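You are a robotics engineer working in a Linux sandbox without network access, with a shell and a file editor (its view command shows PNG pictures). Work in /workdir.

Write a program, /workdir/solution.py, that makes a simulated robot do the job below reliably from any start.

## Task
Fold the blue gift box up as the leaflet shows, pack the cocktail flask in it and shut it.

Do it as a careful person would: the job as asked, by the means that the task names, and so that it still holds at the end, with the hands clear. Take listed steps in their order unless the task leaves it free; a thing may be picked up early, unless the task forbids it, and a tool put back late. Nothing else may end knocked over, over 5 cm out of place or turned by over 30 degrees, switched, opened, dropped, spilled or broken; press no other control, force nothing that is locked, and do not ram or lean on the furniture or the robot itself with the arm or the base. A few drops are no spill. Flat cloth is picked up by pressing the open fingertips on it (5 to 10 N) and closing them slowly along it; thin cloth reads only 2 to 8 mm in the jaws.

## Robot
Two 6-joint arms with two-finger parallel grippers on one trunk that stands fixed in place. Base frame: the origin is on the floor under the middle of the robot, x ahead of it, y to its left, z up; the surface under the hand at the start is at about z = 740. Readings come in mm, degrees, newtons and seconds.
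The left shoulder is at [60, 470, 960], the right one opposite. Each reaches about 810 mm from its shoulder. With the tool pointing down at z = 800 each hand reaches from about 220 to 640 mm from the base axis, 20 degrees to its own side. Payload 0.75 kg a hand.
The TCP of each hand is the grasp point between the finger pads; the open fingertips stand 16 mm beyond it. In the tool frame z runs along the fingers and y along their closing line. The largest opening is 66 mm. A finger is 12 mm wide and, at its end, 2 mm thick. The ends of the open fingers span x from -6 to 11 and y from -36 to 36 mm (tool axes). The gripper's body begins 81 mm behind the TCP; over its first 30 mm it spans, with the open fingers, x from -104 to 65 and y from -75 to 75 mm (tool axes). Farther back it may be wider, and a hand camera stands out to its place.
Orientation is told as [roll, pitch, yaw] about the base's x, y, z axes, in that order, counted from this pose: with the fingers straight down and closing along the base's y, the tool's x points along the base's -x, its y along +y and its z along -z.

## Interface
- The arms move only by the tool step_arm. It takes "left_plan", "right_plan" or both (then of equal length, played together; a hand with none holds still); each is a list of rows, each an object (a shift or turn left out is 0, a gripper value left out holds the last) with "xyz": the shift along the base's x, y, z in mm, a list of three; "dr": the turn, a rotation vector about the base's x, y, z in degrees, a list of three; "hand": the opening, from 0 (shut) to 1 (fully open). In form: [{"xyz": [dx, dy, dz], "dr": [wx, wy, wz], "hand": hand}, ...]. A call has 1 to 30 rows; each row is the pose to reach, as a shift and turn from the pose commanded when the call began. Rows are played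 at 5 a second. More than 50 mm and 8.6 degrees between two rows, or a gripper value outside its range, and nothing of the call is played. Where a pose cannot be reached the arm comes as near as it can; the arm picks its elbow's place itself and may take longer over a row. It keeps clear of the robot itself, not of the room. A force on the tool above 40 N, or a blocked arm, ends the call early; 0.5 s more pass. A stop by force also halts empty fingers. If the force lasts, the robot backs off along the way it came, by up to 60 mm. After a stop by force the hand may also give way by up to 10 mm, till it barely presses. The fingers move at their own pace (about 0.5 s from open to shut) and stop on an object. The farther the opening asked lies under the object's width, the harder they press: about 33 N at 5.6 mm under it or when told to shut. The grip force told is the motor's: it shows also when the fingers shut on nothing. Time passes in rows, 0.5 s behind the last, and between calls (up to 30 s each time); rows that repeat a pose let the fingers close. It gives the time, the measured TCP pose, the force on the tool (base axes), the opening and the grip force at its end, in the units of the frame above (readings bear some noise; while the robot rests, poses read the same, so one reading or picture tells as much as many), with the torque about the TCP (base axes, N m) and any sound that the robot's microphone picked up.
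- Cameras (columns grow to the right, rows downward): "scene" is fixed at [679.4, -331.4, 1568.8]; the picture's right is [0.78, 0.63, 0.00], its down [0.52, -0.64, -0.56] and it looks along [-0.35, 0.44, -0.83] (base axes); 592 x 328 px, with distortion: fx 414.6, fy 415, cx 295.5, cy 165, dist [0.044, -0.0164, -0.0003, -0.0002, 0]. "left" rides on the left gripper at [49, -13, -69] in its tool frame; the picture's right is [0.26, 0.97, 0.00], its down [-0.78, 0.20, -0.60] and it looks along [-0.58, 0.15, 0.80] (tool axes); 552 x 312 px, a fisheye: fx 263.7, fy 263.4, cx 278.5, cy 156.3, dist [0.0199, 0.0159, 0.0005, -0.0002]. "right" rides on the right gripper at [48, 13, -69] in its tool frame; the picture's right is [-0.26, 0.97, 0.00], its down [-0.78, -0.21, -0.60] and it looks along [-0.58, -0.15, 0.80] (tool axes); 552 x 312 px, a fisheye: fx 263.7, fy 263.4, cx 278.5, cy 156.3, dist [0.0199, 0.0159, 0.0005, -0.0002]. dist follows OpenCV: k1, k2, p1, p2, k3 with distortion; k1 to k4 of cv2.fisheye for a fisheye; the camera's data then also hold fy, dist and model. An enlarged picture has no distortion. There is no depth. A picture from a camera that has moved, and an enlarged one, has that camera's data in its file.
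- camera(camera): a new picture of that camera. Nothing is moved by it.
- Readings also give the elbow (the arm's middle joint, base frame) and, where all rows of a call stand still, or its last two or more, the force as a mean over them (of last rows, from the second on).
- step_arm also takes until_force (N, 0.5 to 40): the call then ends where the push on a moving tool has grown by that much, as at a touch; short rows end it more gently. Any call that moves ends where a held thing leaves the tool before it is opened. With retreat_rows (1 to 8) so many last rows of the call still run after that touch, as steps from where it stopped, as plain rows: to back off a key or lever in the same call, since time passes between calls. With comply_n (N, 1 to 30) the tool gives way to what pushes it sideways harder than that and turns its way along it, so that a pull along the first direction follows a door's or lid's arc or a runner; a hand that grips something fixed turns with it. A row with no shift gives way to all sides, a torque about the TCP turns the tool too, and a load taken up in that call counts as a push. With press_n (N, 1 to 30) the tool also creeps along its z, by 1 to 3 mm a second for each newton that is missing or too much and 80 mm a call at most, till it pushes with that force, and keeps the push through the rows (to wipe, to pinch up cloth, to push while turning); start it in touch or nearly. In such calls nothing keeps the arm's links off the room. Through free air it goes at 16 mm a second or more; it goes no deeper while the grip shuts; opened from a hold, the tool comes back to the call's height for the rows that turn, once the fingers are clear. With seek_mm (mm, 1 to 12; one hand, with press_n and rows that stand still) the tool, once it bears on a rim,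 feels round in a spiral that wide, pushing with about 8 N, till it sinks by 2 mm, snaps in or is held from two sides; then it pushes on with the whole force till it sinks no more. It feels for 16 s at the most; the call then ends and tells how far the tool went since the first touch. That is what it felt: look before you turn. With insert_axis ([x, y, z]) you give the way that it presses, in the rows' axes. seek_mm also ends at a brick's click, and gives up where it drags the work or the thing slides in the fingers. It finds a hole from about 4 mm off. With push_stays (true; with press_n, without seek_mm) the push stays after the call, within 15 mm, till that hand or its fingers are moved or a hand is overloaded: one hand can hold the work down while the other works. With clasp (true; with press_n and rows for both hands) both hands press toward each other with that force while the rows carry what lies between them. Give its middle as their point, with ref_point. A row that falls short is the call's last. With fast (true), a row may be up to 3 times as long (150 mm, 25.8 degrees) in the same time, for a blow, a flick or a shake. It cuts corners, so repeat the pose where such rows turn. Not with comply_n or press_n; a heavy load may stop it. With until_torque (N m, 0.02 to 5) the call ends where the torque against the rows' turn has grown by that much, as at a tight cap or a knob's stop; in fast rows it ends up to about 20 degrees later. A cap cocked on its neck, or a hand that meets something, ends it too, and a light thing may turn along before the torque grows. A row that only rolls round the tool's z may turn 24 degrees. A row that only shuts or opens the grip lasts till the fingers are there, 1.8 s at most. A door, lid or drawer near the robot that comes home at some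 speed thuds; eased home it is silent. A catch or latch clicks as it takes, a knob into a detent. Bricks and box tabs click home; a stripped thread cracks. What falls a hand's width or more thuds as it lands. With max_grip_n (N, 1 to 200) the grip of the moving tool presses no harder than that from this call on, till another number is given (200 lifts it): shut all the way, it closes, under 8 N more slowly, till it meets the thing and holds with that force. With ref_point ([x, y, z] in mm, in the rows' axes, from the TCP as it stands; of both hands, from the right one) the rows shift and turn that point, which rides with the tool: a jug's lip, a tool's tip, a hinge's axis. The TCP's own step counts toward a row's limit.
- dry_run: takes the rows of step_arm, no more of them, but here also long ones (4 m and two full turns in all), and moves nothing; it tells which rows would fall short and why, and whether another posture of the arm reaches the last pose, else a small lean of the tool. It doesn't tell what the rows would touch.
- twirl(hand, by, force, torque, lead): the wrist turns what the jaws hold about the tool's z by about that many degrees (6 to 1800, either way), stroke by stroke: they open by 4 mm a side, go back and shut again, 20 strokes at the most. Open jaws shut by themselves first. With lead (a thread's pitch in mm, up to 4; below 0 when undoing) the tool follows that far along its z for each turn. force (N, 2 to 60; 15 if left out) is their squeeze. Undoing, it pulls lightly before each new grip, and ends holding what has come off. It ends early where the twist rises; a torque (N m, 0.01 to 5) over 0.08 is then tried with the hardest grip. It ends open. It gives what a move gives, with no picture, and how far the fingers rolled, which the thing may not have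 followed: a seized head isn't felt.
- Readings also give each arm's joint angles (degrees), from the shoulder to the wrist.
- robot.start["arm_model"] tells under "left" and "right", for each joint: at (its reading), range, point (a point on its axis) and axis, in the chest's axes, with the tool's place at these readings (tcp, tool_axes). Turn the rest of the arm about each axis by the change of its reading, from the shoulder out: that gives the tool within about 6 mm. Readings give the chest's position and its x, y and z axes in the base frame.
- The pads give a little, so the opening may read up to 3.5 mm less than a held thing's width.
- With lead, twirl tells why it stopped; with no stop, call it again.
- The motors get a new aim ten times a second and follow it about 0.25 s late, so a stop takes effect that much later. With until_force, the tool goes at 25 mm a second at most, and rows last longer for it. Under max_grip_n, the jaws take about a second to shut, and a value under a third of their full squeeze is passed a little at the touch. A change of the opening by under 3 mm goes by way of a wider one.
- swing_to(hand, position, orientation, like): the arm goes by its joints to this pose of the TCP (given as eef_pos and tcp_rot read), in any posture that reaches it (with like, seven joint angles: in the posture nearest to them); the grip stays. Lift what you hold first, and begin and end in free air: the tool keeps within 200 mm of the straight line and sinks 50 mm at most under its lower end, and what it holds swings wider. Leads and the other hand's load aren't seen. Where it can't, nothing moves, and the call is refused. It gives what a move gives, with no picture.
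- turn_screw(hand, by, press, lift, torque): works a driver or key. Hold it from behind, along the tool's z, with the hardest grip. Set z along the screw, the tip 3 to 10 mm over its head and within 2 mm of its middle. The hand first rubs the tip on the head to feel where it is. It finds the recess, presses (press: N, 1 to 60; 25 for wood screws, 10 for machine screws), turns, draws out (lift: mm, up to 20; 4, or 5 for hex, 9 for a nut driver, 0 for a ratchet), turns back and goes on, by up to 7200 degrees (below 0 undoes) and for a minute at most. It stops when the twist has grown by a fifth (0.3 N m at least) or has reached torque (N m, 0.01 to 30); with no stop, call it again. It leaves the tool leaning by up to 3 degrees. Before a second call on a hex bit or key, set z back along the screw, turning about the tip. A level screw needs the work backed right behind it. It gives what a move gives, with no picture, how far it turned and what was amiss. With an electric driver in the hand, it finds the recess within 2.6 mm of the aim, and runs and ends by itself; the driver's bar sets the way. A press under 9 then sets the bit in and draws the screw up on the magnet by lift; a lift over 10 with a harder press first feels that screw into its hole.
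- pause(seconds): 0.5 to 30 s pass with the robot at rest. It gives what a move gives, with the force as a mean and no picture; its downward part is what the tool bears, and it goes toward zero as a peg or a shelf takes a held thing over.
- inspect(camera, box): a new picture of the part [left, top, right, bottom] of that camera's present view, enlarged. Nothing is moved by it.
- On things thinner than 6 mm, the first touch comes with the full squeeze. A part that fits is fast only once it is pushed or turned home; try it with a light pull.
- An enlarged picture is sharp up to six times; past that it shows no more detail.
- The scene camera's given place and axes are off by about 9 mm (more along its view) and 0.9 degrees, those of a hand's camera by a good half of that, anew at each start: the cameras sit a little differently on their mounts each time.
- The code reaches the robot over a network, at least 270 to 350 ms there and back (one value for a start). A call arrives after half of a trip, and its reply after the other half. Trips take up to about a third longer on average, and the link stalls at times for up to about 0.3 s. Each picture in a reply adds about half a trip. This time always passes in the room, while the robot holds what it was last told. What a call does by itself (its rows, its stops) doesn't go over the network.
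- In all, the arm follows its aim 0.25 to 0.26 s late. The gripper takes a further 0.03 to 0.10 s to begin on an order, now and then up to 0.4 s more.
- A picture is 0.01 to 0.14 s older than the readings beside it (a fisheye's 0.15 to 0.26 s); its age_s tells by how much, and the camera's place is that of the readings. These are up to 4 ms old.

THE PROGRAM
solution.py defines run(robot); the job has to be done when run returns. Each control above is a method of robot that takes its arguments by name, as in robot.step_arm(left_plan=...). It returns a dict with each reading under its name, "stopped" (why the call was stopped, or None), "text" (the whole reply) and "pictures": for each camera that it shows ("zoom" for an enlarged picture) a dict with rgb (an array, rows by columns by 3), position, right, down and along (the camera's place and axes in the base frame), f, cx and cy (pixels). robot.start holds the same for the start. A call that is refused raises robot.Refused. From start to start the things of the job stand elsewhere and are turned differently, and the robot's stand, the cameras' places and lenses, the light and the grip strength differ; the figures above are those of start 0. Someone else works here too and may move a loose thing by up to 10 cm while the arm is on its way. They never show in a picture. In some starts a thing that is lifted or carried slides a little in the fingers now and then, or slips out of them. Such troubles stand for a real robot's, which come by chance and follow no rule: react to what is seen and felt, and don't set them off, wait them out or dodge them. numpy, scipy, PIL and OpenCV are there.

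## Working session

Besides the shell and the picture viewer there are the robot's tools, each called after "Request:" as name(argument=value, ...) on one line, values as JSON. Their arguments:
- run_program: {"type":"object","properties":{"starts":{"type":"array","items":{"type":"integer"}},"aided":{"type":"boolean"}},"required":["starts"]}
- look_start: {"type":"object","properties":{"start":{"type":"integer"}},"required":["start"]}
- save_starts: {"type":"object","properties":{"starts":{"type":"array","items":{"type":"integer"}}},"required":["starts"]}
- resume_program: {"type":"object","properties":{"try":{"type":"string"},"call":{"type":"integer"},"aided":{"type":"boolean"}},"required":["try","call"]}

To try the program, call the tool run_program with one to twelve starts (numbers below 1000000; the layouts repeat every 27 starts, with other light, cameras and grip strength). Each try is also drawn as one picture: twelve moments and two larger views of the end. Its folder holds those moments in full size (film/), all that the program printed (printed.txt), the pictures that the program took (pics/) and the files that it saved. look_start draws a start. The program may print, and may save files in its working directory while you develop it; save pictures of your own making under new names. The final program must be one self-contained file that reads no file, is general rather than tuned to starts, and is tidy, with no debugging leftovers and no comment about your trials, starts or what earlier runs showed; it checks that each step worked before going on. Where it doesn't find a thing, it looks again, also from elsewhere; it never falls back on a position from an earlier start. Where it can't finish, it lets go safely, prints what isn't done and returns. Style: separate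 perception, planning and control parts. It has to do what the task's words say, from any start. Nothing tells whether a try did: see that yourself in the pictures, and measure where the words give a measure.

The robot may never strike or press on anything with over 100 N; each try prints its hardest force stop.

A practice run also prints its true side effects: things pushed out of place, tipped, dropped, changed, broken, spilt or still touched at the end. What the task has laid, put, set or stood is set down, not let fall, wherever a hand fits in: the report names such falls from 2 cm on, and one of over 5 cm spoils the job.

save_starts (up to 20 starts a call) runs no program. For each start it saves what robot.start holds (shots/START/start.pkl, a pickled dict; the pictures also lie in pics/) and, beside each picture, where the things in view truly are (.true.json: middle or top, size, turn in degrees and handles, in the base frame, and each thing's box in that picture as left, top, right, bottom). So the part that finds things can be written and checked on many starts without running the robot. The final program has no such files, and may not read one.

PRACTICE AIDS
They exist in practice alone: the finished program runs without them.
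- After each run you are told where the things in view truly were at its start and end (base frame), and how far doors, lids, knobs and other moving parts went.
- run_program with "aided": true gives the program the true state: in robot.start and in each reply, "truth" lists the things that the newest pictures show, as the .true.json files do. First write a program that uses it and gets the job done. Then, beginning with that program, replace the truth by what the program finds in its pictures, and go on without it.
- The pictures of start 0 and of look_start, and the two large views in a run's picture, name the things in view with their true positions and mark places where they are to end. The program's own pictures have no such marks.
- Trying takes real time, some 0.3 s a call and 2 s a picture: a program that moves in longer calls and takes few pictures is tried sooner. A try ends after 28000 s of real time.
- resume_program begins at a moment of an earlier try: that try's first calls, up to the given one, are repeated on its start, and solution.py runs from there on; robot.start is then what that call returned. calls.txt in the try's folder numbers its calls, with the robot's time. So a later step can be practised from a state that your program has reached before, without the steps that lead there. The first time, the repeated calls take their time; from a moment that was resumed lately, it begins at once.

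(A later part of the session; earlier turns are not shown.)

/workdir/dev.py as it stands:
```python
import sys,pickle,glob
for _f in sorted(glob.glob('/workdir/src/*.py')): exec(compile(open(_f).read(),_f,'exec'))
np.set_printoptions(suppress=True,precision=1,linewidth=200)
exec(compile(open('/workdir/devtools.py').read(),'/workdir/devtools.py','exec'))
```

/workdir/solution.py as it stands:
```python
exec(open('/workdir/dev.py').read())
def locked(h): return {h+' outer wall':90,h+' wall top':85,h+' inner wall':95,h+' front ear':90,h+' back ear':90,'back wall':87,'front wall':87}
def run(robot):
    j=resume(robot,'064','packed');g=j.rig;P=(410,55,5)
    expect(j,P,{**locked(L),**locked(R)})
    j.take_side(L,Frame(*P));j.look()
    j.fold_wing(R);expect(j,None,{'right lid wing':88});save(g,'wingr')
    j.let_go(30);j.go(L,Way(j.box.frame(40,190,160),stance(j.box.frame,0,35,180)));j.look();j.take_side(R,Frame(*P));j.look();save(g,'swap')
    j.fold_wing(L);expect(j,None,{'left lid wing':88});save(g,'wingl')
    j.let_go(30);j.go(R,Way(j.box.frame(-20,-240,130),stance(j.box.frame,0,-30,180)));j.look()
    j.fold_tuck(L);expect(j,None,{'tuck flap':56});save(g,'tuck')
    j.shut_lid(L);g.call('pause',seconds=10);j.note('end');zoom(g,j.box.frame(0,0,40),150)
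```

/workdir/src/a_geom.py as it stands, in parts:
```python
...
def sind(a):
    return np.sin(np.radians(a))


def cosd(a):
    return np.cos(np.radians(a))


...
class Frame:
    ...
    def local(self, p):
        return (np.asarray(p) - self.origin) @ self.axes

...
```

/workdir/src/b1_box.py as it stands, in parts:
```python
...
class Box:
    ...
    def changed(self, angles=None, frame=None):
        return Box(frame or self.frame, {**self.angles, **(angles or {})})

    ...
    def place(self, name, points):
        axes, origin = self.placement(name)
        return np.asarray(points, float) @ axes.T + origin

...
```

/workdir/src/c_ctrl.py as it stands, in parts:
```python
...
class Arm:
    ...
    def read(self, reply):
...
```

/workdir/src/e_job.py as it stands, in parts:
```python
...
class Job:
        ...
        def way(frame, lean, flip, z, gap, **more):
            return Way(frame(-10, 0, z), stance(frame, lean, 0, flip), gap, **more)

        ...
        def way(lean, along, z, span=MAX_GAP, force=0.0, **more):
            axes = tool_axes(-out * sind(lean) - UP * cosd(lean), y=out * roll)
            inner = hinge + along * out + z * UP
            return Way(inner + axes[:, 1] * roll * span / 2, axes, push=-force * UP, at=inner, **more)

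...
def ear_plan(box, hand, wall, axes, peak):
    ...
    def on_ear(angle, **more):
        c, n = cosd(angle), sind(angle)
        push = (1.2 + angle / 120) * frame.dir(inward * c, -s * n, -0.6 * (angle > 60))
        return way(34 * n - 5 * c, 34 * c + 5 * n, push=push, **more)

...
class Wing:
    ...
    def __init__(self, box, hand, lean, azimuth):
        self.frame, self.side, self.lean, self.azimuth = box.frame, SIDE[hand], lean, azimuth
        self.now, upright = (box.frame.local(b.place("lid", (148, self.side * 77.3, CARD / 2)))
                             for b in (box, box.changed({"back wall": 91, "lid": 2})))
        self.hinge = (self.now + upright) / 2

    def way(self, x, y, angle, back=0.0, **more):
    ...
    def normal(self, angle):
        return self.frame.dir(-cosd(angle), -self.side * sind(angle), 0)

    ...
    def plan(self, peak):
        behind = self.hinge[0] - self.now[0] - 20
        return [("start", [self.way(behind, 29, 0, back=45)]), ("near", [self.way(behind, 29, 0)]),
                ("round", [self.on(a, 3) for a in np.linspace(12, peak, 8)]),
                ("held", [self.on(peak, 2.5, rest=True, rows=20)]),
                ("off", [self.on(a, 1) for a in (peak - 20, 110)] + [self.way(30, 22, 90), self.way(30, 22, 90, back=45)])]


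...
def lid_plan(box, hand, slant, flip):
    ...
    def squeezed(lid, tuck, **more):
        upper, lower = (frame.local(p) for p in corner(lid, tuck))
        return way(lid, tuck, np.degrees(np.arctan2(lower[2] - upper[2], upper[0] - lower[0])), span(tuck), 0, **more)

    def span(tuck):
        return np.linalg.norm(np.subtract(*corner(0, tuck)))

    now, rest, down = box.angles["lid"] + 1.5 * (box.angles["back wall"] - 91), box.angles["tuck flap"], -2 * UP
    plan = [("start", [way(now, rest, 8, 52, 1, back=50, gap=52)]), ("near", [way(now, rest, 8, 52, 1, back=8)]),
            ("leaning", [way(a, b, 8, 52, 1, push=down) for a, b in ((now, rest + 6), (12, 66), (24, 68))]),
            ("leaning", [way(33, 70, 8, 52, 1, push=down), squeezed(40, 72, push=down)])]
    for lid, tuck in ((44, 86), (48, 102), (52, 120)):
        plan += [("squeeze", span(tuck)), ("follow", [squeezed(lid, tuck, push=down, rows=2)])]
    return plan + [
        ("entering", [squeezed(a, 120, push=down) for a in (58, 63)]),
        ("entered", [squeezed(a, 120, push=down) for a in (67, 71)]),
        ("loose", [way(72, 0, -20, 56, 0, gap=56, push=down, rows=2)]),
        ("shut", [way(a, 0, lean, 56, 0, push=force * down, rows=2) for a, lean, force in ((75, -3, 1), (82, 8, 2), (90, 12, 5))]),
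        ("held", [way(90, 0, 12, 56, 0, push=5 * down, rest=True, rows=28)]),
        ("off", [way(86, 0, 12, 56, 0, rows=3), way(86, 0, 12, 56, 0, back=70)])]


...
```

```bash
cd /workdir; sed -n 283,302p src/e_job.py; cat devtools.py; cat src/b1_box.py src/b2_space.py
```

```text
    def choose(self, hand, plans, things, enough=8.0, bends=(1,)):
        """The first plan that leaves enough room, or else the roomiest, and the wrist's bend for it."""
        things = np.vstack([things, self.arms[OTHER[hand]].shape.points])
        options = list(product(bends, plans))
        rooms = [plan_room(hand, plan, things, enough, bend) for bend, plan in options]
        self.note("rooms %s" % np.round(rooms))
        return options[int(np.argmax(rooms))][::-1]

    def draw_back_wall(self, hand):
        """Draw the back wall upright by the lid's wing."""
        things = self.raised(without=["lid", "tuck flap", hand + " lid wing"])
        plans = [draw_plan(self.box, hand, *option) for option in product((40, 50, 30), (1, -1))]
        self.run(hand, *self.choose(hand, plans, things))
        self.attach(hand)

    def pack_flask(self, hand, flask):
        """Take the flask across its width and lay it in the box, the hand leaning away from the lid."""
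        things = self.raised(without=[name for name in PANELS if "lid" not in name and "tuck" not in name])
        options = [(pick_plan(flask, lean, flip), pack_plan(self.box, lean, flip, heading))
CAL={25:([-0.33,0.92,-0.94,3.01,2.11,-2.1],[-0.95,-0.3,0.15,3.73,-0.64,3.24]),9:([1.22,-0.17,0.11,-4.5,-0.7,2.25],[-1.37,-0.16,-0.67,3.49,2.33,-0.33]),21:([0.62,0.06,0.02,-1.69,0.17,3.87],[0.77,0.01,-0.09,-1.29,-0.48,2.37])}
def setcal(g,s):
    for h,o in zip(HANDS,CAL[s]): g.arms[h].offset=np.radians(o);g.arms[h].restart(g.arms[h].command)
def tangles(r): return {t['name'][14:]:t['now'] for t in r.get('truth',[]) if 'now' in t}
def tbox(r):
    for t in r.get('truth',[]):
        if t['name']=='blue gift box': return t
def tframe(r):
    t=tbox(r);return Frame(*t['centre'][:2],t['yaw']+90)
def short(r):
    t=tbox(r)
    return ' '.join(''.join(w[0] for w in k.split())+'=%.0f'%v for k,v in sorted({**KNOWN,**tangles(r)}.items()) if abs(v)>1.5)+(' box %.0f %.0f %.0f h%.0f t%.0f'%(*t['centre'],t['yaw']+90,t['tilt']) if t else '')
def log(g,h,B,tag=''):
    a=g.arms[h];L=g.reply
    print(tag,h[0],B.local(a.tip),'e',B.local(a.tip)-B.local(a.goal[0]),'F',(a.force@B.axes).round(),'g%.0f'%a.gap,short(L),*[l for l in L['text'].split('\n') if 'sound' in l or 'heard' in l or 'short' in l],L['stopped'] or '')
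def zoom(g,P,size=120):
    c=SCENE[0];d=np.array(P)-c['position'];z=d@c['along'];u=c['cx']+c['f']*(d@c['right'])/z;v=c['cy']+c['f']*(d@c['down'])/z
    w=size/z*c['f'];hh=w*328/592
    u=np.clip(u,w,592-w);v=np.clip(v,hh,328-hh)
    return g.call('inspect',camera='scene',box=[int(u-w),int(v-hh),int(u+w),int(v+hh)])
SCENE=[None]
LOG=[]
def rec(g):
    open('texts.txt','a').write('%s\n'%[l for l in g.reply['text'].split('\n') if not l.startswith(('left_','right_','chest'))][:6])
    for h,a in g.arms.items(): LOG.append(dict(h=h,q=a.q.copy(),qc=a.q_command.copy(),qg=a.q_goal.copy(),F=np.array(g.reply[h+'_ft_force']),T=np.array(g.reply[h+'_torque']),t=g.reply.get('t',0)))
    pickle.dump(LOG,open('log.pkl','wb'))

_move=Rig.play
def _rmove(g,*a,**k):
    r=_move(g,*a,**k)
    if r: rec(g)
    return r
Rig.play=_rmove

MID={'base':(0,0),'back wall':(77,0),'front wall':(-76.8,0),'lid':(152.3,0),'tuck flap':(224.3,0)}
for _n,_s in SIDE.items():
    for _k,_v in{'back ear':(75.6,107.15),'front ear':(-75.7,107.15),'inner wall':(0,170.9),'lid wing':(153.4,95.25),'outer wall':(0,114.05),'wall top':(0,142.9)}.items(): MID[_n+' '+_k]=(_v[0],_s*_v[1])
KNOWN={}
def tbx(r):
    KNOWN.update(tangles(r));F=tframe(r);T={t['name'][14:] or 'base':t['centre'] for t in r['truth'] if t['name'].startswith('blue') and 'centre' in t}
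    b0=Box(Frame(0,0,0),KNOWN);ks=[k for k in T if k in MID]
    a=np.array([b0.place(k,(*MID[k],1.5))[:2] for k in ks]);b=np.array([T[k][:2] for k in ks],float)
    if len(ks)<4: return Box(F,KNOWN)
    th=np.angle(((b-b.mean(0))@[1,1j]*np.conj((a-a.mean(0))@[1,1j])).sum())
    return Box(Frame(*(b.mean(0)-rot_z(th)[:2,:2]@a.mean(0)),np.degrees(th)),KNOWN)
import os
JOB=[]
def save(g,name,extra=None):
    if isinstance(extra,Way): extra=(extra.tip,extra.axes)
    if JOB: extra=JOB[0].held,extra
    pickle.dump(dict(t=g.reply.get('t',0),arms={h:vars(a) for h,a in g.arms.items()},known=KNOWN,extra=extra),open('ck_%s.pkl'%name,'wb'));print('== %s t=%.1f'%(name,g.reply.get('t',0)))
def load(g,run,name):
    d=pickle.load(open(glob.glob('/workdir/runs/%s*/ck_%s.pkl'%(run,name))[0],'rb'));KNOWN.update(d['known'])
    for h,a in g.arms.items(): a.sure=True;vars(a).update(d['arms'][h])
    if type(g.robot).__name__=='Mock': g.robot.restore(g)
    return d['extra']
LAST=[];LONG={''.join(w[0] for w in k.split()):k for k in PANELS}
def _look(j): j.box=tbx(j.rig.reply)
def _note(j,t,h=None):
    g=j.rig;r=g.reply;F=tbx(r).frame if tbox(r) else j.box.frame;s=''
    if h: A=g.arms[h];s='%s e%s %.1f F%s g%.1f'%(F.local(A.tip),F.local(A.tip)-F.local(A.goal[0]),np.linalg.norm(turn_of(A.pose[1]@A.goal[1].T)),(A.force@F.axes).round(),A.gap);s+=' Q%s'%np.degrees(A.q-A.q_goal).round() if np.abs(A.q-A.q_goal).max()>.1 else ''
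    now=short(r).split();ch=[w for w in now[:-6] if w not in LAST]+[w.split('=')[0]+'=0' for w in LAST if '=' in w and w.split('=')[0] not in [v.split('=')[0] for v in now] and abs(KNOWN.get(LONG.get(w.split('=')[0]),9))<=1]+(now[-6:] if now[-6:]!=LAST[-6:] else []);LAST[:]=now
    print(t,s,*ch,r['stopped'] or '',*[l for l in r['text'].split('\n') if 'sound' in l or 'heard' in l or 'short' in l])
Job.look=_look;Job.note=_note
def calls(run,name):
    t=pickle.load(open(glob.glob('/workdir/runs/%s*/ck_%s.pkl'%(run,name))[0],'rb'))['t']
    return [l for l in open(glob.glob('/workdir/runs/%s*/calls.txt'%run)[0]) if abs(float(l.split()[1])-t)<.2]
def resume(robot,run,name,st=9):
    j=Job(robot);JOB[:]=[j];j.held,j.extra=load(j.rig,run,name) or (None,None);SCENE[0]=pickle.load(open('/workdir/shots/%d/start.pkl'%st,'rb'))['pictures']['scene'];j.look();return j
L,R='left','right'
def expect(j,p,ang={}):
    r=j.rig.robot
    if type(r).__name__=='Mock': r.setbox(p or j.box.frame.params(),ang);j.rig.reply=r.reply()
    j.look()
def tflask(r):
    for t in r.get('truth',[]):
        if t['name']=='cocktail flask': return Frame(*t['centre'][:2],t['yaw'])
def begin(robot,st):
    j=Job(robot);JOB[:]=[j];setcal(j.rig,st);SCENE[0]=robot.start['pictures']['scene'];j.look();return j
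def moveto(j,P,hand=L,spot=(0,186),st=[(0,0,90),(0,0,-90)],tol=6):
    for i in range(2):
        if np.abs((j.box.frame.params()-P)*(1,1,2)).max()<tol: break
        j.slide(hand,Frame(*P),spot,st);expect(j,P);j.note('moved')
def why(hand,plan,box,other=None,bend=1,lim=6):
    q=None
    for name,ways in plan:
        for w in ways if isinstance(ways,list) else []:
            q=posture(hand,w.tip,w.axes,bend) if q is None else inverse(hand,w.tip,w.axes,q)
            if q is None: print(name,'unreachable');continue
            sh=Shape(hand,q,w.gap or 0);d={''.join(x[0] for x in k.split()):sh.distance(box.points([k])) for k in PANELS}
            d['rob']=sh.distance_to_robot()-10;d['j']=joint_room(q)+3
            if other: d['arm']=sh.distance_to_arm(other)
            print(name,{k:round(v) for k,v in d.items() if v<lim})
# ----------------------------------------------------------------------------
# The box: panels in the box frame (X towards the lid, Y to the left, z up)
# ----------------------------------------------------------------------------
CARD = 3.0


class Panel:
    """A flat panel, hinged to its parent along the line through `hinge` across `outward`."""

    def __init__(self, parent, hinge, outward, length, outline):
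        self.parent, self.length = parent, length
        self.hinge, self.outward = vec(*hinge, CARD / 2), vec(*outward, 0)
        self.outline = np.array(outline, float)
        (x0, y0), (x1, y1) = self.outline.min(0), self.outline.max(0)
        grid = np.array([(x, y) for x in np.linspace(x0, x1, int((x1 - x0) / 12) + 2)
                         for y in np.linspace(y0, y1, int((y1 - y0) / 12) + 2)])
        inside = [cv2.pointPolygonTest(self.outline.astype("f4"), tuple(p), True) > -1 for p in grid]
        flat = np.vstack([grid[inside], self.outline])
        self.points = np.c_[flat, np.full(len(flat), CARD / 2)]


def mirrored(half):
    return half + [(x, -y) for x, y in half[::-1] if y]


def make_panels():
    panels = {
        "base": Panel(None, (0, 0), (1, 0), 0, mirrored([(51.5, 88.3), (-51.5, 88.3)])),
        "front wall": Panel("base", (-51.5, 0), (-1, 0), 50.5, mirrored(
            [(-51.5, 85), (-102, 85), (-102, 10.7), (-96.5, 9.2), (-92.7, 5.3), (-91.3, 0)])),
        "back wall": Panel("base", (51.5, 0), (1, 0), 51, mirrored([(51.5, 85), (102.6, 85)])),
        "lid": Panel("back wall", (102.6, 0), (1, 0), 99.4, mirrored([(102.6, 77.3), (202, 77.3)])),
        "tuck flap": Panel("lid", (202, 0), (1, 0), 44.7, mirrored(
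            [(202, 72), (226, 72), (234, 70.7), (240.5, 66.5), (245, 60), (246.7, 52)])),
    }
    ear = [(55, 85), (55, 127.5), (59, 131.5), (84.5, 131.5), (99, 107), (100.5, 85)]
    wing = [(104.8, 77.3), (106, 84), (110, 91), (116, 98.5), (124.5, 105.5), (147.5, 118.5), (181, 118.5),
            (195.5, 77.3)]
    for side, s in SIDE.items():
        def add(name, parent, x, y, length, outline):
            panels[side + " " + name] = Panel(parent, (x, s * y), (0, s), length, [(a, s * b) for a, b in outline])

        add("front ear", "front wall", -72, 85, 46.5, [(-x, y) for x, y in ear])
        add("back ear", "back wall", 72, 85, 46.5, ear)
        add("lid wing", "lid", 164, 77.3, 41.2, wing)
        add("outer wall", "base", 0, 88.3, 51.2, [(53, 88.3), (53, 139.5), (-53, 139.5), (-53, 88.3)])
        add("wall top", side + " outer wall", 0, 139.5, 6.6,
            [(48.7, 139.5), (48.4, 146.1), (-48.4, 146.1), (-48.7, 139.5)])
        add("inner wall", side + " wall top", 0, 146.1, 47.9,
            [(48.4, 146.1), (45.5, 194), (10, 194), (8.5, 196.5), (-8.5, 196.5), (-10, 194), (-45.5, 194),
             (-48.4, 146.1)])
    return panels


PANELS = make_panels()


class Box:
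    """Where the box lies and how far each crease is folded (degrees)."""

    def __init__(self, frame, angles=None):
        self.frame = frame
        self.angles = dict.fromkeys(PANELS, 0.0)
        self.angles.update(angles or {})

    def changed(self, angles=None, frame=None):
        return Box(frame or self.frame, {**self.angles, **(angles or {})})

    def placement(self, name):
        """Rotation and shift that take a panel from the flat blank to where it is."""
        panel = PANELS[name]
        if panel.parent is None:
            return self.frame.axes, self.frame.origin
        axes, origin = self.placement(panel.parent)
        fold = turn(self.angles[name] * vec(panel.outward[1], -panel.outward[0], 0))
        return axes @ fold, origin + axes @ (panel.hinge - fold @ panel.hinge)

    def place(self, name, points):
        axes, origin = self.placement(name)
        return np.asarray(points, float) @ axes.T + origin

    def points(self, names=PANELS):
        return np.vstack([self.place(name, PANELS[name].points) for name in names])


# ----------------------------------------------------------------------------
# Free space: the shape of the arms and what they must keep clear of
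# ----------------------------------------------------------------------------
HAND_BLOCKS = [((-20, -76, -118), (30, 76, -94)), ((38, -24, -112), (66, 24, -84)),
               ((-115, -26, -160), (-62, 26, -116)), ((-70, -30, -150), (30, 30, -116)),
               ((-28, -34, -235), (28, 34, -118))]
ROBOT_BLOCKS = [((-400, -700, 855), (182, 700, 915)), ((-400, -150, 0), (120, 150, 855))]
ARM_RADIUS = 34.0
BENT_WRIST = np.radians(25)


def hand_blocks(gap):
    """The hand as blocks in its tool axes, from the point between the fingertips."""
    blocks = list(HAND_BLOCKS)
    for near, far in ((0, 8), (8, 18), (18, 30), (30, 46), (46, 66), (66, 94)):
        inner, outer = gap / 2 + 0.08 * near, gap / 2 + min(2 + 0.42 * far, 26)
        width = min(5.5 + 0.32 * far, 28)
        blocks += [((-width, inner, -far), (width, outer, -near)), ((-width, -outer, -far), (width, -inner, -near))]
    return np.array(blocks, float)


@lru_cache(None)
def hand_points(gap):
    points = []
    for low, high in hand_blocks(gap):
        lines = [np.linspace(a, b, int((b - a) / 30) + 2) for a, b in zip(low, high)]
        points.append(np.stack(np.meshgrid(*lines), -1).reshape(-1, 3))
    return np.vstack(points)


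def block_distance(points, blocks):
    blocks = np.asarray(blocks, float)
    beyond = np.maximum(blocks[:, 0] - points[:, None], points[:, None] - blocks[:, 1])
    return float((np.linalg.norm(np.maximum(beyond, 0), axis=2) + np.minimum(beyond.max(2), 0)).min())


class Shape:
    """The room that an arm takes up at true joint angles q."""

    def __init__(self, hand, q, gap):
        elbow, wrist, self.tip, self.axes, _ = chain(hand, q)
        self.gap = 6 * int(round(gap / 6))
        self.spine = np.linspace(wrist, elbow, 9)
        self.points = self.tip + hand_points(self.gap) @ self.axes.T

    def distance(self, points, limit=60.0):
        """Distance to a cloud of points, up to `limit`."""
        if not len(points):
            return limit
        limit = min(limit, cdist(points, self.spine).min() - ARM_RADIUS)
        local = (points - self.tip) @ self.axes
        near = local[np.all(np.abs(local - (-25, 0, -118)) < vec(90, 76, 118) + max(limit, 0), axis=1)]
        return min(limit, block_distance(near, hand_blocks(self.gap))) if len(near) else limit

    def distance_to_arm(self, other):
        return min(self.distance(other.points), other.distance(self.points),
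                   cdist(self.spine, other.spine).min() - 2 * ARM_RADIUS)

    def distance_to_robot(self):
        return min(block_distance(self.points, ROBOT_BLOCKS), block_distance(self.spine, ROBOT_BLOCKS) - ARM_RADIUS)

    def height(self):
        return self.points[:, 2].min() - TABLE_Z


def posture(hand, tip, axes, bend=1):
    """True joint angles for a pose, the wrist bent down (1) or up (-1), well within all limits; or None."""
    q = inverse(hand, tip, axes, vec(0, 0, 1.5, 0, 1.2, 0))
    if q is None:
        return None
    if q[4] * bend < 0:
        q[3:] = q[3] + np.pi, -q[4], q[5] + np.pi
    q[[3, 5]] = (q[[3, 5]] + np.pi) % (2 * np.pi) - np.pi
    return q if joint_room(q) > 0 else None


def joint_room(q):
    """Degrees to the nearest joint limit or to the straight wrist."""
    return np.degrees(min((q - SAFE_MIN).min(), (SAFE_MAX - q).min(), abs(q[4]) - STRAIGHT_WRIST))


def joint_line(hand, start, end, step=38.0, swivel=7.0):
    """Joint angles from start (left out) to end, a row of the robot apart."""
    if start[4] * end[4] < 0 and np.abs(end - start)[[0, 1, 2, 3, 5]].max() > 1e-9:
        before, after = (start + (end - start) * start[4] / (start[4] - end[4]) for _ in range(2))
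        before[4], after[4] = np.sign(start[4]) * BENT_WRIST, np.sign(end[4]) * BENT_WRIST
        return joint_line(hand, start, before) + joint_line(hand, before, after) + joint_line(hand, after, end)
    poses = [forward(hand, q) for q in np.linspace(start, end, 7)]
    pace = max(max(np.linalg.norm(b[0] - a[0]) / step, np.linalg.norm(turn_of(b[1] @ a[1].T)) / swivel)
               for a, b in zip(poses, poses[1:]))
    count = max(6 * pace, np.degrees(np.abs(end - start).max()) / 12)
    return list(np.linspace(start, end, int(count) + 2)[1:])


def plan_route(hand, start, end, gap, other, things):
    """A way in joint space that keeps clear of the other arm, the robot, the table and the things."""
    def room(q):
        shape = Shape(hand, q, gap)
        return vec(shape.height(), shape.distance_to_robot(), shape.distance_to_arm(other), shape.distance(things))

    def shifted(q, shift):
        tip, axes = forward(hand, q)
        found = posture(hand, tip + shift, axes, np.sign(q[4]))
        return q if found is None or np.abs(found - q).max() > 1.2 else found

    wanted = vec(30, 15, 30, 22)
    ends = [(forward(hand, q)[0], np.minimum(room(q) - 2.0, wanted)) for q in (start, end)]

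    def clear(q):
        tip = forward(hand, q)[0]
        least = np.min([need + 0.1 * max(np.linalg.norm(tip - at) - 30, 0) for at, need in ends] + [wanted], 0)
        return np.all(room(q) >= least)

    homeward = unit((shoulder_of(hand) - forward(hand, end)[0]) * (0, 1, 0))
    routes = [[]] + [[shifted(start, a * UP + b * homeward), shifted(end, a * UP + b * homeward)]
                     for a, b in ((35, 0), (70, 0), (40, 70), (120, 40), (70, 140), (190, 100))]
    rng = np.random.default_rng(0)
    for _ in range(120):
        vias = [shifted(q, rng.uniform((-60, -90, 0), (90, 90, 200)) + 50 * homeward) for q in (start, end)]
        middle = (vias[0] + vias[1]) / 2 + rng.normal(0, 0.25, 6) - vec(0, 0.2, 0, 0, 0, 0)
        middle[4] = np.sign(end[4]) * max(middle[4] * np.sign(end[4]), 1.2 * BENT_WRIST)
        routes.append([vias[0], np.clip(middle, SAFE_MIN, SAFE_MAX), vias[1]])
    for vias in routes:
        stops = [start] + vias + [end]
        line = [q for a, b in zip(stops, stops[1:]) for q in joint_line(hand, a, b)]
        if all(clear(q) for q in line[::3] + line[1::3] + line[2::3]):
            return line
    return None
```

```bash
cd /workdir; cat src/c_ctrl.py; cat runs/066_start9/printed.txt | cut -c1-260; ls runs/066_start9 runs/066_start9/film
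```

```text
# ----------------------------------------------------------------------------
# Control: arms that follow true fingertip poses in spite of offsets and friction
# ----------------------------------------------------------------------------
FRICTION = np.radians([0.16, 0.78, 0.39, 0.18, 0.18, 0.2])
STIFFNESS = 1000.0 * vec(90, 240, 250, 25, 70, 12)
SAG = np.radians([0.0, -2.25, -1.65, -9.0, -4.0, 0.0]) / 1000.0
ROWS_PER_CALL = 30


class Trouble(Exception):
    """A step did not work."""


class Way:
    """A waypoint: true fingertip pose, finger gap (mm) and the force (N) to push with.

    The force acts at the point `at`. With `rest` the command no longer leads the joints' friction."""

    def __init__(self, tip=None, axes=None, gap=None, push=(0, 0, 0), at=None, rest=False, rows=1):
        self.tip, self.axes, self.gap, self.rest, self.rows = tip, axes, gap, rest, rows
        self.push = np.r_[push, np.zeros(3) if at is None else np.cross(at - tip, push)]


def rows_between(hand, first, second):
    """How many rows the robot needs from one set of joint angles to another."""
    (a, a_axes), (b, b_axes) = forward(hand, first), forward(hand, second)
    return 1 + int(max(np.linalg.norm(b - a) / 46.0, np.linalg.norm(turn_of(b_axes @ a_axes.T)) / 8.3))


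class Arm:
    def __init__(self, hand):
        self.hand = hand
        self.offset = np.zeros(6)
        self.bias = np.zeros(6)
        self.slip = np.zeros(6)
        self.push = np.zeros(6)
        self.q = self.gap = self.command = self.goal = self.q_goal = self.q_command = self.seat = None
        self.sure = False

    def read(self, reply):
        q = np.radians(np.delete(reply[self.hand + "_joint angles"], 2))
        q[[0, 3, 5]] *= -SIDE[self.hand]
        axes = from_rpy(reply[self.hand + "_tcp_rot"])
        self.read_pose = np.asarray(reply[self.hand + "_eef_pos"]) + TIP * axes[:, 2], axes
        tip, model_axes = forward(self.hand, q)
        weight = vec(1, 1, 1, 60, 60, 60)
        error = np.r_[self.read_pose[0] - TIP * axes[:, 2] - tip + TIP * model_axes[:, 2],
                      np.radians(turn_of(axes @ model_axes.T))] * weight
        jac = jacobian(self.hand, q) * weight[:, None]
        self.q = q + np.linalg.solve(jac.T @ jac + 60.0 ** 2 * np.eye(6), jac.T @ error)
        self.gap = reply[self.hand + "_finger_gap"]
        self.force = np.asarray(reply[self.hand + "_ft_force"])

    @property
    def pose(self):
        return forward(self.hand, self.q + self.offset)

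    @property
    def tip(self):
        return self.pose[0]

    @property
    def shape(self):
        return Shape(self.hand, self.q + self.offset, self.gap)

    def restart(self, command=None):
        """Forget the goal, after the robot has set the commanded pose itself."""
        self.sure = command is not None
        self.command = command or forward(self.hand, self.q + self.sag(self.q))
        self.q_command = inverse(self.hand, *self.command, self.q)
        self.goal, self.q_goal = self.pose, self.q.copy()
        self.push = np.zeros(6)
        self.slip = np.clip((self.q_command - self.q - self.sag(self.q)) / FRICTION, -1, 1)

    def sag(self, q):
        jac = jacobian(self.hand, q)
        centre = -125.0 * forward(self.hand, q)[1][:, 2]
        return -SAG * (jac[2] + np.cross(jac[3:].T, centre)[:, 2]) + self.bias

    def joints_for(self, tip, axes, near):
        q = inverse(self.hand, tip, axes, near + self.offset)
        if q is None or np.any(q - self.offset < JOINT_MIN) or np.any(q - self.offset > JOINT_MAX):
            raise Trouble("the %s arm cannot reach %s" % (self.hand, np.round(tip)))
        return q - self.offset

    def commands(self, rows, free):
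        """Joint commands for rows of (tip, axes, gap, push), led by friction, sag and load."""
        out, last, slip = [], self.q if free else self.q_goal, self.slip
        for tip, axes, gap, push, lead, joints in rows:
            q = self.joints_for(tip, axes, last) if joints is None else joints - self.offset
            load = jacobian(self.hand, q).T @ push / STIFFNESS
            slip = lead * np.clip(slip + (q - last) / (0.08 * FRICTION), -1, 1)
            out.append((q + self.sag(q) + load + slip * FRICTION, q, slip, gap))
            last = q
        return out

    def learn(self, q_before):
        """Update the joint bias from a move through free air."""
        lead = self.q_command - self.q - self.sag(self.q)
        moved = (self.q - q_before) * self.slip > np.radians(0.12)
        rest = lead - np.clip(lead, -FRICTION, FRICTION)
        self.bias += np.where(moved, 0.6 * (lead - self.slip * FRICTION), 0.8 * rest)

    def stiffness(self, direction):
        """Newtons for each mm that the fingertips are pushed that way."""
        return 1 / ((direction @ jacobian(self.hand, self.q)[:3]) ** 2 / STIFFNESS).sum()


class Rig:
    """Both arms and the link to the robot."""

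    def __init__(self, robot):
        self.robot = robot
        self.arms = {hand: Arm(hand) for hand in HANDS}
        self.clicks = 0
        self.take(robot.start)
        for arm in self.arms.values():
            arm.restart()

    def take(self, reply):
        self.reply = reply
        if "left_eef_pos" in reply:
            for arm in self.arms.values():
                arm.read(reply)
        return reply

    def call(self, name, **arguments):
        reply = self.take(getattr(self.robot, name)(**arguments))
        self.clicks += any(line.startswith("heard") and "click" in line for line in reply["text"].splitlines())
        return reply

    def grip(self, hand, gap, rows=3, **options):
        """Move the fingers alone."""
        self.call("step_arm", **{hand + "_plan": [{"hand": gap / MAX_GAP}] * rows}, **options)
        if self.reply["stopped"]:
            self.arms[hand].restart()
        return not self.reply["stopped"]

    def swing(self, hand, joints):
        """Go by the joints, through free air, to true joint angles; this also fixes the commanded pose."""
        arm = self.arms[hand]
        q = joints - arm.offset
        command = forward(hand, q + arm.sag(q))
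        angles = np.degrees(q)
        angles[[0, 3, 5]] *= -SIDE[hand]
        self.call("swing_to", hand=hand, position=(command[0] - TIP * command[1][:, 2]).tolist(),
                  orientation=to_rpy(command[1]).tolist(), like=np.insert(angles, 2, 0.0).tolist())
        arm.restart(None if self.reply["stopped"] else command)

    def rows_for(self, paths, step, swivel):
        rows = {hand: [] for hand in paths}
        state = {hand: (*self.arms[hand].goal, None, self.arms[hand].push) for hand in paths}
        for i in range(max(len(path) for path in paths.values())):
            legs, count = {}, 1
            for hand, path in paths.items():
                way, (tip, axes, gap, push) = path[min(i, len(path) - 1)], state[hand]
                state[hand] = (tip if way.tip is None else np.asarray(way.tip, float),
                               axes if way.axes is None else way.axes, way.gap, way.push)
                shift, spin = state[hand][0] - tip, turn_of(state[hand][1] @ axes.T)
                legs[hand] = tip, axes, push, shift, spin, not way.rest
                count = max(count, way.rows if i < len(path) else 1, int(np.ceil(np.linalg.norm(shift) / step - 0.01)),
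                            int(np.ceil(np.linalg.norm(spin) / swivel - 0.01)))
            for hand, (tip, axes, push, shift, spin, lead) in legs.items():
                for f in np.arange(1, count + 1) / count:
                    rows[hand].append((tip + f * shift, turn(f * spin) @ axes, state[hand][2],
                                       push + f * (state[hand][3] - push), lead, None))
        return rows

    def move(self, paths, step=25.0, swivel=5.0, free=(), **options):
        """Run both hands' waypoints together. `free` names the hands that touch nothing."""
        paths = {h: p if isinstance(p, list) else [p] for h, p in paths.items()}
        return self.play(self.rows_for(paths, step, swivel), free, **options)

    def play(self, rows, free, **options):
        """Send rows to the robot; False if it stopped on the way."""
        arms = [self.arms[hand] for hand in rows]
        commands = [arm.commands(rows[arm.hand], arm.hand in free) for arm in arms]
        steps, last = [], [arm.q_command for arm in arms]
        for row in zip(*commands):
            count = max(rows_between(arm.hand, q, c[0]) for arm, q, c in zip(arms, last, row))
            steps += [[(q + (c[0] - q) * k / count, c[3]) for q, c in zip(last, row)] for k in range(1, count + 1)]
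            last = [c[0] for c in row]
        before = [c[-2][1] if len(c) > 1 else arm.q for arm, c in zip(arms, commands)]
        for first in range(0, len(steps), ROWS_PER_CALL):
            part = steps[first:first + ROWS_PER_CALL]
            plans = {arm.hand + "_plan": [self.row(arm, *step[i]) for step in part] for i, arm in enumerate(arms)}
            reply = self.call("step_arm", **plans, **options)
            if reply["stopped"] or "out of reach" in reply["text"]:
                for arm in arms:
                    arm.restart()
                return False
            for arm, (q, _) in zip(arms, part[-1]):
                arm.q_command, arm.command = q, forward(arm.hand, q)
        for arm, path, q_before in zip(arms, commands, before):
            arm.goal, arm.push = rows[arm.hand][-1][:2], rows[arm.hand][-1][3]
            arm.q_goal, arm.slip = path[-1][1:3]
            if arm.hand in free and arm.sure:
                arm.learn(q_before)
        return True

    def insist(self, hand, tip, axes, push=(0, 0, 0), times=2, most=8.0):
        """Aim beyond a pose by as much as the soft joints fall short of it."""
        arm = self.arms[hand]
        for _ in range(times):
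            miss, twist = tip - arm.tip, turn_of(axes @ arm.pose[1].T)
            aim = arm.goal[0] + miss * min(1, most / (np.linalg.norm(miss) + 1e-6))
            self.move({hand: Way(aim, turn(twist) @ arm.goal[1], push=push, rows=2)})

    def travel(self, hand, way, things, bend=1, **options):
        """Go to a waypoint through free air, round the things and the other arm."""
        arm = self.arms[hand]
        if not arm.sure:
            self.swing(hand, arm.q + arm.offset)
        end = posture(hand, way.tip, way.axes, bend)
        gap = arm.gap if way.gap is None else way.gap
        line = None if end is None else plan_route(hand, arm.q_goal + arm.offset, end, gap,
                                                   self.arms[OTHER[hand]].shape, things)
        if line is None:
            raise Trouble("no free way for the %s arm to %s" % (hand, np.round(way.tip)))
        if line[-1][4] * arm.q[4] < 0:
            straight = [i for i, q in enumerate(line) if abs(abs(q[4]) - BENT_WRIST) < 1e-6]
            self.follow(hand, line[:straight[0] + 1], None, **options)
            self.swing(hand, line[straight[-1]])
            line = line[straight[-1]:]
        self.follow(hand, line, way.gap, **options)

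    def follow(self, hand, line, gap, **options):
        rows = [(*forward(hand, q), gap if 3 * i >= len(line) - 1 else None, np.zeros(6), True, q)
                for i, q in enumerate(line)]
        if not self.play({hand: rows}, [hand], **options):
            raise Trouble("the %s arm was stopped on its way" % hand)

    @staticmethod
    def row(arm, q, gap):
        tip, axes = forward(arm.hand, q)
        shift = tip - TIP * axes[:, 2] - arm.command[0] + TIP * arm.command[1][:, 2]
        row = {"xyz": shift.tolist(), "dr": turn_of(axes @ arm.command[1].T).tolist()}
        if gap is not None:
            row["hand"] = float(np.clip(gap / MAX_GAP, 0, 1))
        return row


rooms [  8.   0.   3. -20.   8.   8.]  bw=83 fw=83 lbe=89 lfe=89 liw=99 low=89 lwt=80 rbe=89 rfe=90 riw=96 row=89 rwt=84 box 409 52 741 h6 t0 
near [-11.1  85.5  28.6] e[ 0.9  0.6 -0.4] 0.3 F[-3.  5.  4.] g30.5 fw=82 l=-2 
gripped [-10.6  83.7  28.7] e[ 1.7 -0.6 -0.3] 0.2 F[-4.  6.  3.] g8.4 liw=100 low=90 box 409 53 742 h6 t0 
carried [-10.6  84.5  28.4] e[ 0.8  0.8 -0.3] 0.8 F[ 3. -2. 22.] g8.4 fw=83 rfe=89 rwt=83 box 411 56 742 h5 t0 
rooms [  2. -99.   2. -99.   2. -99.]  
near [  83.9 -106.1   96.8] e[-0.9  0.7 -0.7] 0.7 F[-12.  -6.   3.] g0.0 lwt=81 
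wing 12 2.0 [  58.2 -108.9   97.1] e[ 1.6 -1.8 -0.4] 0.5 F[14.  5. -4.] g0.0 bw=84 liw=99 rlw=14 
wing 32 2.5 [  48.8 -104.1   98.6] e[1.5 0.2 1.1] 0.7 F[13.  5. -5.] g0.0 bw=89 lwt=82 rlw=18 box 410 56 742 h5 t0 
wing 53 2.7 [  44.6 -100.8  100. ] e[ 5.4 -2.7  2.5] 0.7 F[14.  4. -4.] g0.0 rlw=28 box 410 55 742 h4 t0 
wing 74 3.7 [ 38.6 -91.9 100.9] e[ 6.1 -2.2  3.4] 1.1 F[10.  2. -5.] g0.0 lbe=90 liw=98 l=6 rlw=52 box 409 55 742 h4 t0 
wing 95 4.6 [ 41.1 -86.2 100.5] e[10.8 -6.1  3.1] 1.4 F[12.  2. -5.] g0.0 lfe=90 lwt=83 l=5 rlw=62 row=90 box 409 55 743 h4 t1 
wing 116 6.0 [ 50.3 -82.8 101.4] e[ 17.6 -12.7   3.9] 2.1 F[ 9. -1. -0.] g0.0 rlw=50 box 409 56 744 h4 t2 
wing 137 3.5 [ 56.8 -76.6 103.3] e[ 20.4 -14.6   5.9] 2.9 F[-4. -9.  5.] g0.0 liw=97 lwt=84 rlw=55 box 410 56 745 h5 t2 
wing 158 1.5 [ 62.2 -75.7 101.2] e[ 20.2 -18.9   3.8] 2.9 F[-5. -9.  8.] g0.0 l=4 rlw=62 box 412 58 744 h6 t2 
held [ 61.4 -75.4 102.3] e[ 20.1 -17.6   4.8] 2.8 F[ 2. -4.  2.] g0.0 liw=96 lwt=85 rlw=61 box 413 58 745 h7 t2 
off [  38.5 -124.2  129.4] e[0.9 2.3 1.3] 0.6 F[ 7.  7. -6.] g0.0 bw=92 liw=95 rlw=34 box 401 53 741 h0 t0 
== wingr t=538.1
rooms [  1.   4.   3. -14. -11.   3.]  lbe=89 lwt=84 box 402 53 741 h2 t0 
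near [-14.8 -88.1  26.5] e[-2.8 -3.2 -2.5] 1.4 F[-5. -9.  3.] g30.0 lfe=89 
gripped [-14.8 -84.7  26.4] e[-2.3 -2.5 -2.6] 1.3 F[-3. -6.  3.] g8.4 rbe=90 rfe=90 riw=97 rwt=84 box 402 50 742 h2 t0 
carried [-14.8 -84.8  26.4] e[-0.4 -0.2  0. ] 0.8 F[ 8.  6. 20.] g8.4 rlw=33 box 409 52 741 h6 t0 
== swap t=561.7
rooms [  2.   2. -99. -99.   1.   1.]  
near [ 68.2 105.1  98.2] e[-0.1 -1.2  0.3] 0.5 F[-5.  4.  2.] g0.0 riw=96 
wing 12 2.0 [ 49.8 107.3  98.3] e[1.7 0.7 0.4] 0.3 F[11. -3. -4.] g0.0 llw=12 
wing 32 2.5 [ 40.6 105.1  99.3] e[2.3 0.8 1.4] 0.3 F[10. -1. -5.] g0.0 llw=24 rwt=85 
wing 53 3.1 [30.2 97.7 99. ] e[ 0.2 -0.7  1.1] 0.5 F[ 9. -2. -5.] g0.0 llw=47 box 408 52 742 h6 t0 
wing 74 3.0 [24.6 89.9 99.5] e[ 1.1 -0.3  1.5] 0.4 F[ 8. -2.  1.] g0.0 llw=67 riw=95 
wing 95 3.0 [21.  79.9 99.3] e[0.3 0.  1.4] 0.7 F[ 7. -3.  0.] g0.0 llw=86 
wing 116 3.0 [24.7 70.4 99.6] e[2.2 1.  1.7] 0.4 F[-0.  3.  4.] g0.0 llw=103 box 409 52 742 h6 t0 
wing 137 2.9 [31.  61.4 99.4] e[3.3 1.1 1.4] 0.4 F[-5.  7.  4.] g0.0 llw=127 l=-2 rwt=86 box 409 52 742 h5 t0 
wing 158 1.5 [38.1 55.7 99.1] e[2.3 2.4 1.2] 0.2 F[-5.  7.  4.] g0.0 llw=146 l=-3 box 409 51 742 h5 t0 
held [37.7 56.  99.8] e[3.3 1.8 1.9] 0.5 F[-0.  0. -0.] g0.0 llw=143 low=89 l=-4 riw=94 box 410 51 742 h5 t0 
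off [  7.2 131.4 129.4] e[ 1.  -0.7  0.9] 0.2 F[ 6. -4. -5.] g0.0 bw=90 llw=83 rfe=89 l=0 box 410 51 741 h5 t0 
== wingl t=581.9
rooms [5. 3. 3. 2.]  row=89 
near [ 52.3  12.4 165.7] e[-0.1  0.4 -0.3] 0.3 F[-0.  1.  3.] g44.2 rbe=89 
gripped [ 52.5  12.4 164.7] e[ 0.1  0.5 -1.3] 0.4 F[ 1. -1.  5.] g2.0 
half [ 42.5  12.8 158.5] e[-0.7  1.  -1. ] 0.7 F[-0. -0. 13.] g2.0 l=2 tf=55 box 410 51 744 h5 t3 
folded [ 48.2  12.  148.2] e[ 2.1  0.1 -0.4] 0.4 F[-1.  4. 14.] g2.0 tf=106 box 411 51 744 h5 t3 
back [ 44.3  12.4 161. ] e[1.1 0.9 0.7] 0.9 F[ 1. -2. -7.] g2.0 tf=54 box 414 52 742 h4 t1 
free [ 43.3  11.5 163.3] e[1.1 0.  3. ] 0.7 F[ 0. -3. -5.] g25.8 box 414 52 741 h4 t0 
off [ -1.   28.  197.7] e[ 2.  -1.9  2.4] 0.6 F[ 4. -8. -4.] g25.8 
== tuck t=617.5
rooms [  8.   8. -99.   6.]  
near [ 63.4   2.8 176.2] e[-1.1  0.8  0.8] 0.3 F[ 1. -2.  3.] g51.8 
leaning [ 12.3   1.6 140.5] e[ 2.2  1.6 -1.8] 0.5 F[ 11. -10.   1.] g51.8 bw=92 low=90 l=22 tf=73 
leaning [ -6.5  -0.  121. ] e[ 8.2 -0.2  3.8] 1.0 F[-3.  4.  4.] g52.6 l=28 riw=90 rlw=30 rwt=89 tf=85 box 412 52 741 h4 t0 
squeeze [ -1.5  -0.1 119.9] e[ 7.8 -0.3  2.7] 0.8 F[-2.  4.  6.] g40.6 fw=84 riw=89 rlw=28 rwt=90 tf=97 box 406 51 741 h5 t0 
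follow [ -5.7   0.4 112.8] e[6.5 0.2 3.2] 0.6 F[ 8. -9.  2.] g40.9 llw=84 l=32 riw=88 rlw=25 rwt=91 tf=104 
squeeze [ -5.    0.3 112.6] e[0. 0. 0.] 0.0 F[ 2. -3.  3.] g37.0 l=33 riw=87 rlw=22 rwt=92 tf=109 box 405 51 741 h5 t0 stopped in row 1 (left hand): the held thing left the tool; the commanded pose is now the measured one
follow [ -9.9   0.2 103.1] e[1.4 0.6 1. ] 0.4 F[ 4. -7.  2.] g38.9 llw=85 low=89 l=37 riw=86 rlw=18 rwt=94 tf=114 box 404 52 741 h6 t0 
squeeze [ -2.4   0.1 103.4] e[0.3 0.3 1.3] 0.3 F[ 1. -1. -1.] g26.9 low=90 rlw=19 tf=135 box 395 51 741 h5 t0 
follow [-1.5 -0.9 97.4] e[-0.4 -0.7  1.9] 0.4 F[ 3. -8.  0.] g30.2 low=89 rlw=18 tf=137 box 394 51 741 h5 t0 
entering [-7.9 -0.7 79.7] e[-0.4 -0.4 -1.4] 0.3 F[ 0. -2.  7.] g29.4 fw=85 llw=88 low=90 l=53 riw=84 rlw=3 rwt=95 tf=141 
entered [-12.2  -0.5  69.7] e[-1.5 -0.2 -0.2] 0.2 F[ 1. -2.  5.] g29.7 l=62 rlw=-6 tf=140 
loose [-11.5   1.4  81.9] e[14.7  0.8 12.7] 1.8 F[ 0.  4. 11.] g58.0 llw=86 l=41 rlw=7 tf=78 box 394 50 741 h6 t0 
again [22.2  3.1 69.8] e[0. 0. 0.] 0.0 F[ 7. -7.  2.] g55.7 llw=83 l=17 tf=128 box 356 49 744 h5 t3 stopped in row 9 (left hand): the held thing left the tool; the commanded pose is now the measured one
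shut [23.4  4.3 66.4] e[12.5  4.7  4.6] 1.8 F[ 0.  6. 17.] g56.3 l=14 tf=130 box 352 48 741 h4 t0 
held [25.8  8.  64.5] e[6.4 6.4 2.7] 1.4 F[ 1.  2. 15.] g54.0 riw=85 rwt=94 tf=136 box 344 46 742 h1 t0 
off [ 26.5  19.7 135. ] e[-3.6 -1.   1.9] 0.6 F[ 1. -1. -5.] g56.3 bw=91 l=17 tf=74 box 334 42 756 h5 t16 
end  
runs/066_start9:
calls.txt
ck_swap.pkl
ck_tuck.pkl
ck_wingl.pkl
ck_wingr.pkl
film
film.png
log.pkl
pics
printed.txt
solution.py
texts.txt

runs/066_start9/film:
00_502s.png
01_529s.png
02_529s.png
03_557s.png
04_557s.png
05_593s.png
06_593s.png
07_626s.png
08_626s.png
09_659s.png
10_659s.png
11_670s.png
```

```bash
cd /workdir
python - <<'E'
s=open('src/e_job.py').read()
s=s.replace('''        self.now, upright = (box.frame.local(b.place("lid", (148, self.side * 77.3, CARD / 2)))
                             for b in (box, box.changed({"back wall": 91, "lid": 2})))
        self.hinge = (self.now + upright) / 2
''','''        self.now, self.hinge = (box.frame.local(b.place("lid", (148, self.side * 77.3, CARD / 2)))
                                for b in (box, box.changed({"back wall": 91, "lid": 2})))
''')
s=s.replace('''        c, n = cosd(angle), sind(angle)
        return self.way(29 * n - 5 * c + 4 * min(c, 0), 29 * c + 5 * n, angle, push=force * self.normal(angle), **more)
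''','''        c, n, reach = cosd(angle), sind(angle), np.interp(angle, (12, 50), (23, 29))
        return self.way(reach * n - 5 * c + 4 * min(c, 0), reach * c + 5 * n, angle, push=force * self.normal(angle), **more)
''')
s=s.replace('''[self.way(behind, 29, 0, back=45)]), ("near", [self.way(behind, 29, 0)])''','''[self.way(behind, 24, 0, back=45)]), ("near", [self.way(behind, 24, 0)])''')
s=s.replace('((44, 86), (48, 102), (52, 120))','((44, 86), (48, 100), (52, 112))').replace('squeezed(a, 120,','squeezed(a, 112,')
open('src/e_job.py','w').write(s)
E
python mock.py 9 | tail -5
```

```text
shut [-53.3   8.3  47.2] e[ -2.5   8.3 -14.7] 2.1 F[0. 0. 0.] g56.0 
held [-53.3   8.3  47.2] e[ -2.5   8.3 -14.7] 2.1 F[0. 0. 0.] g56.0 
off [-36.6  18.2 133. ] e[-0.1  0.1 -0.1] 0.0 F[0. 0. 0.] g56.0 
end  
MOCK done: 75 calls 153 s
```

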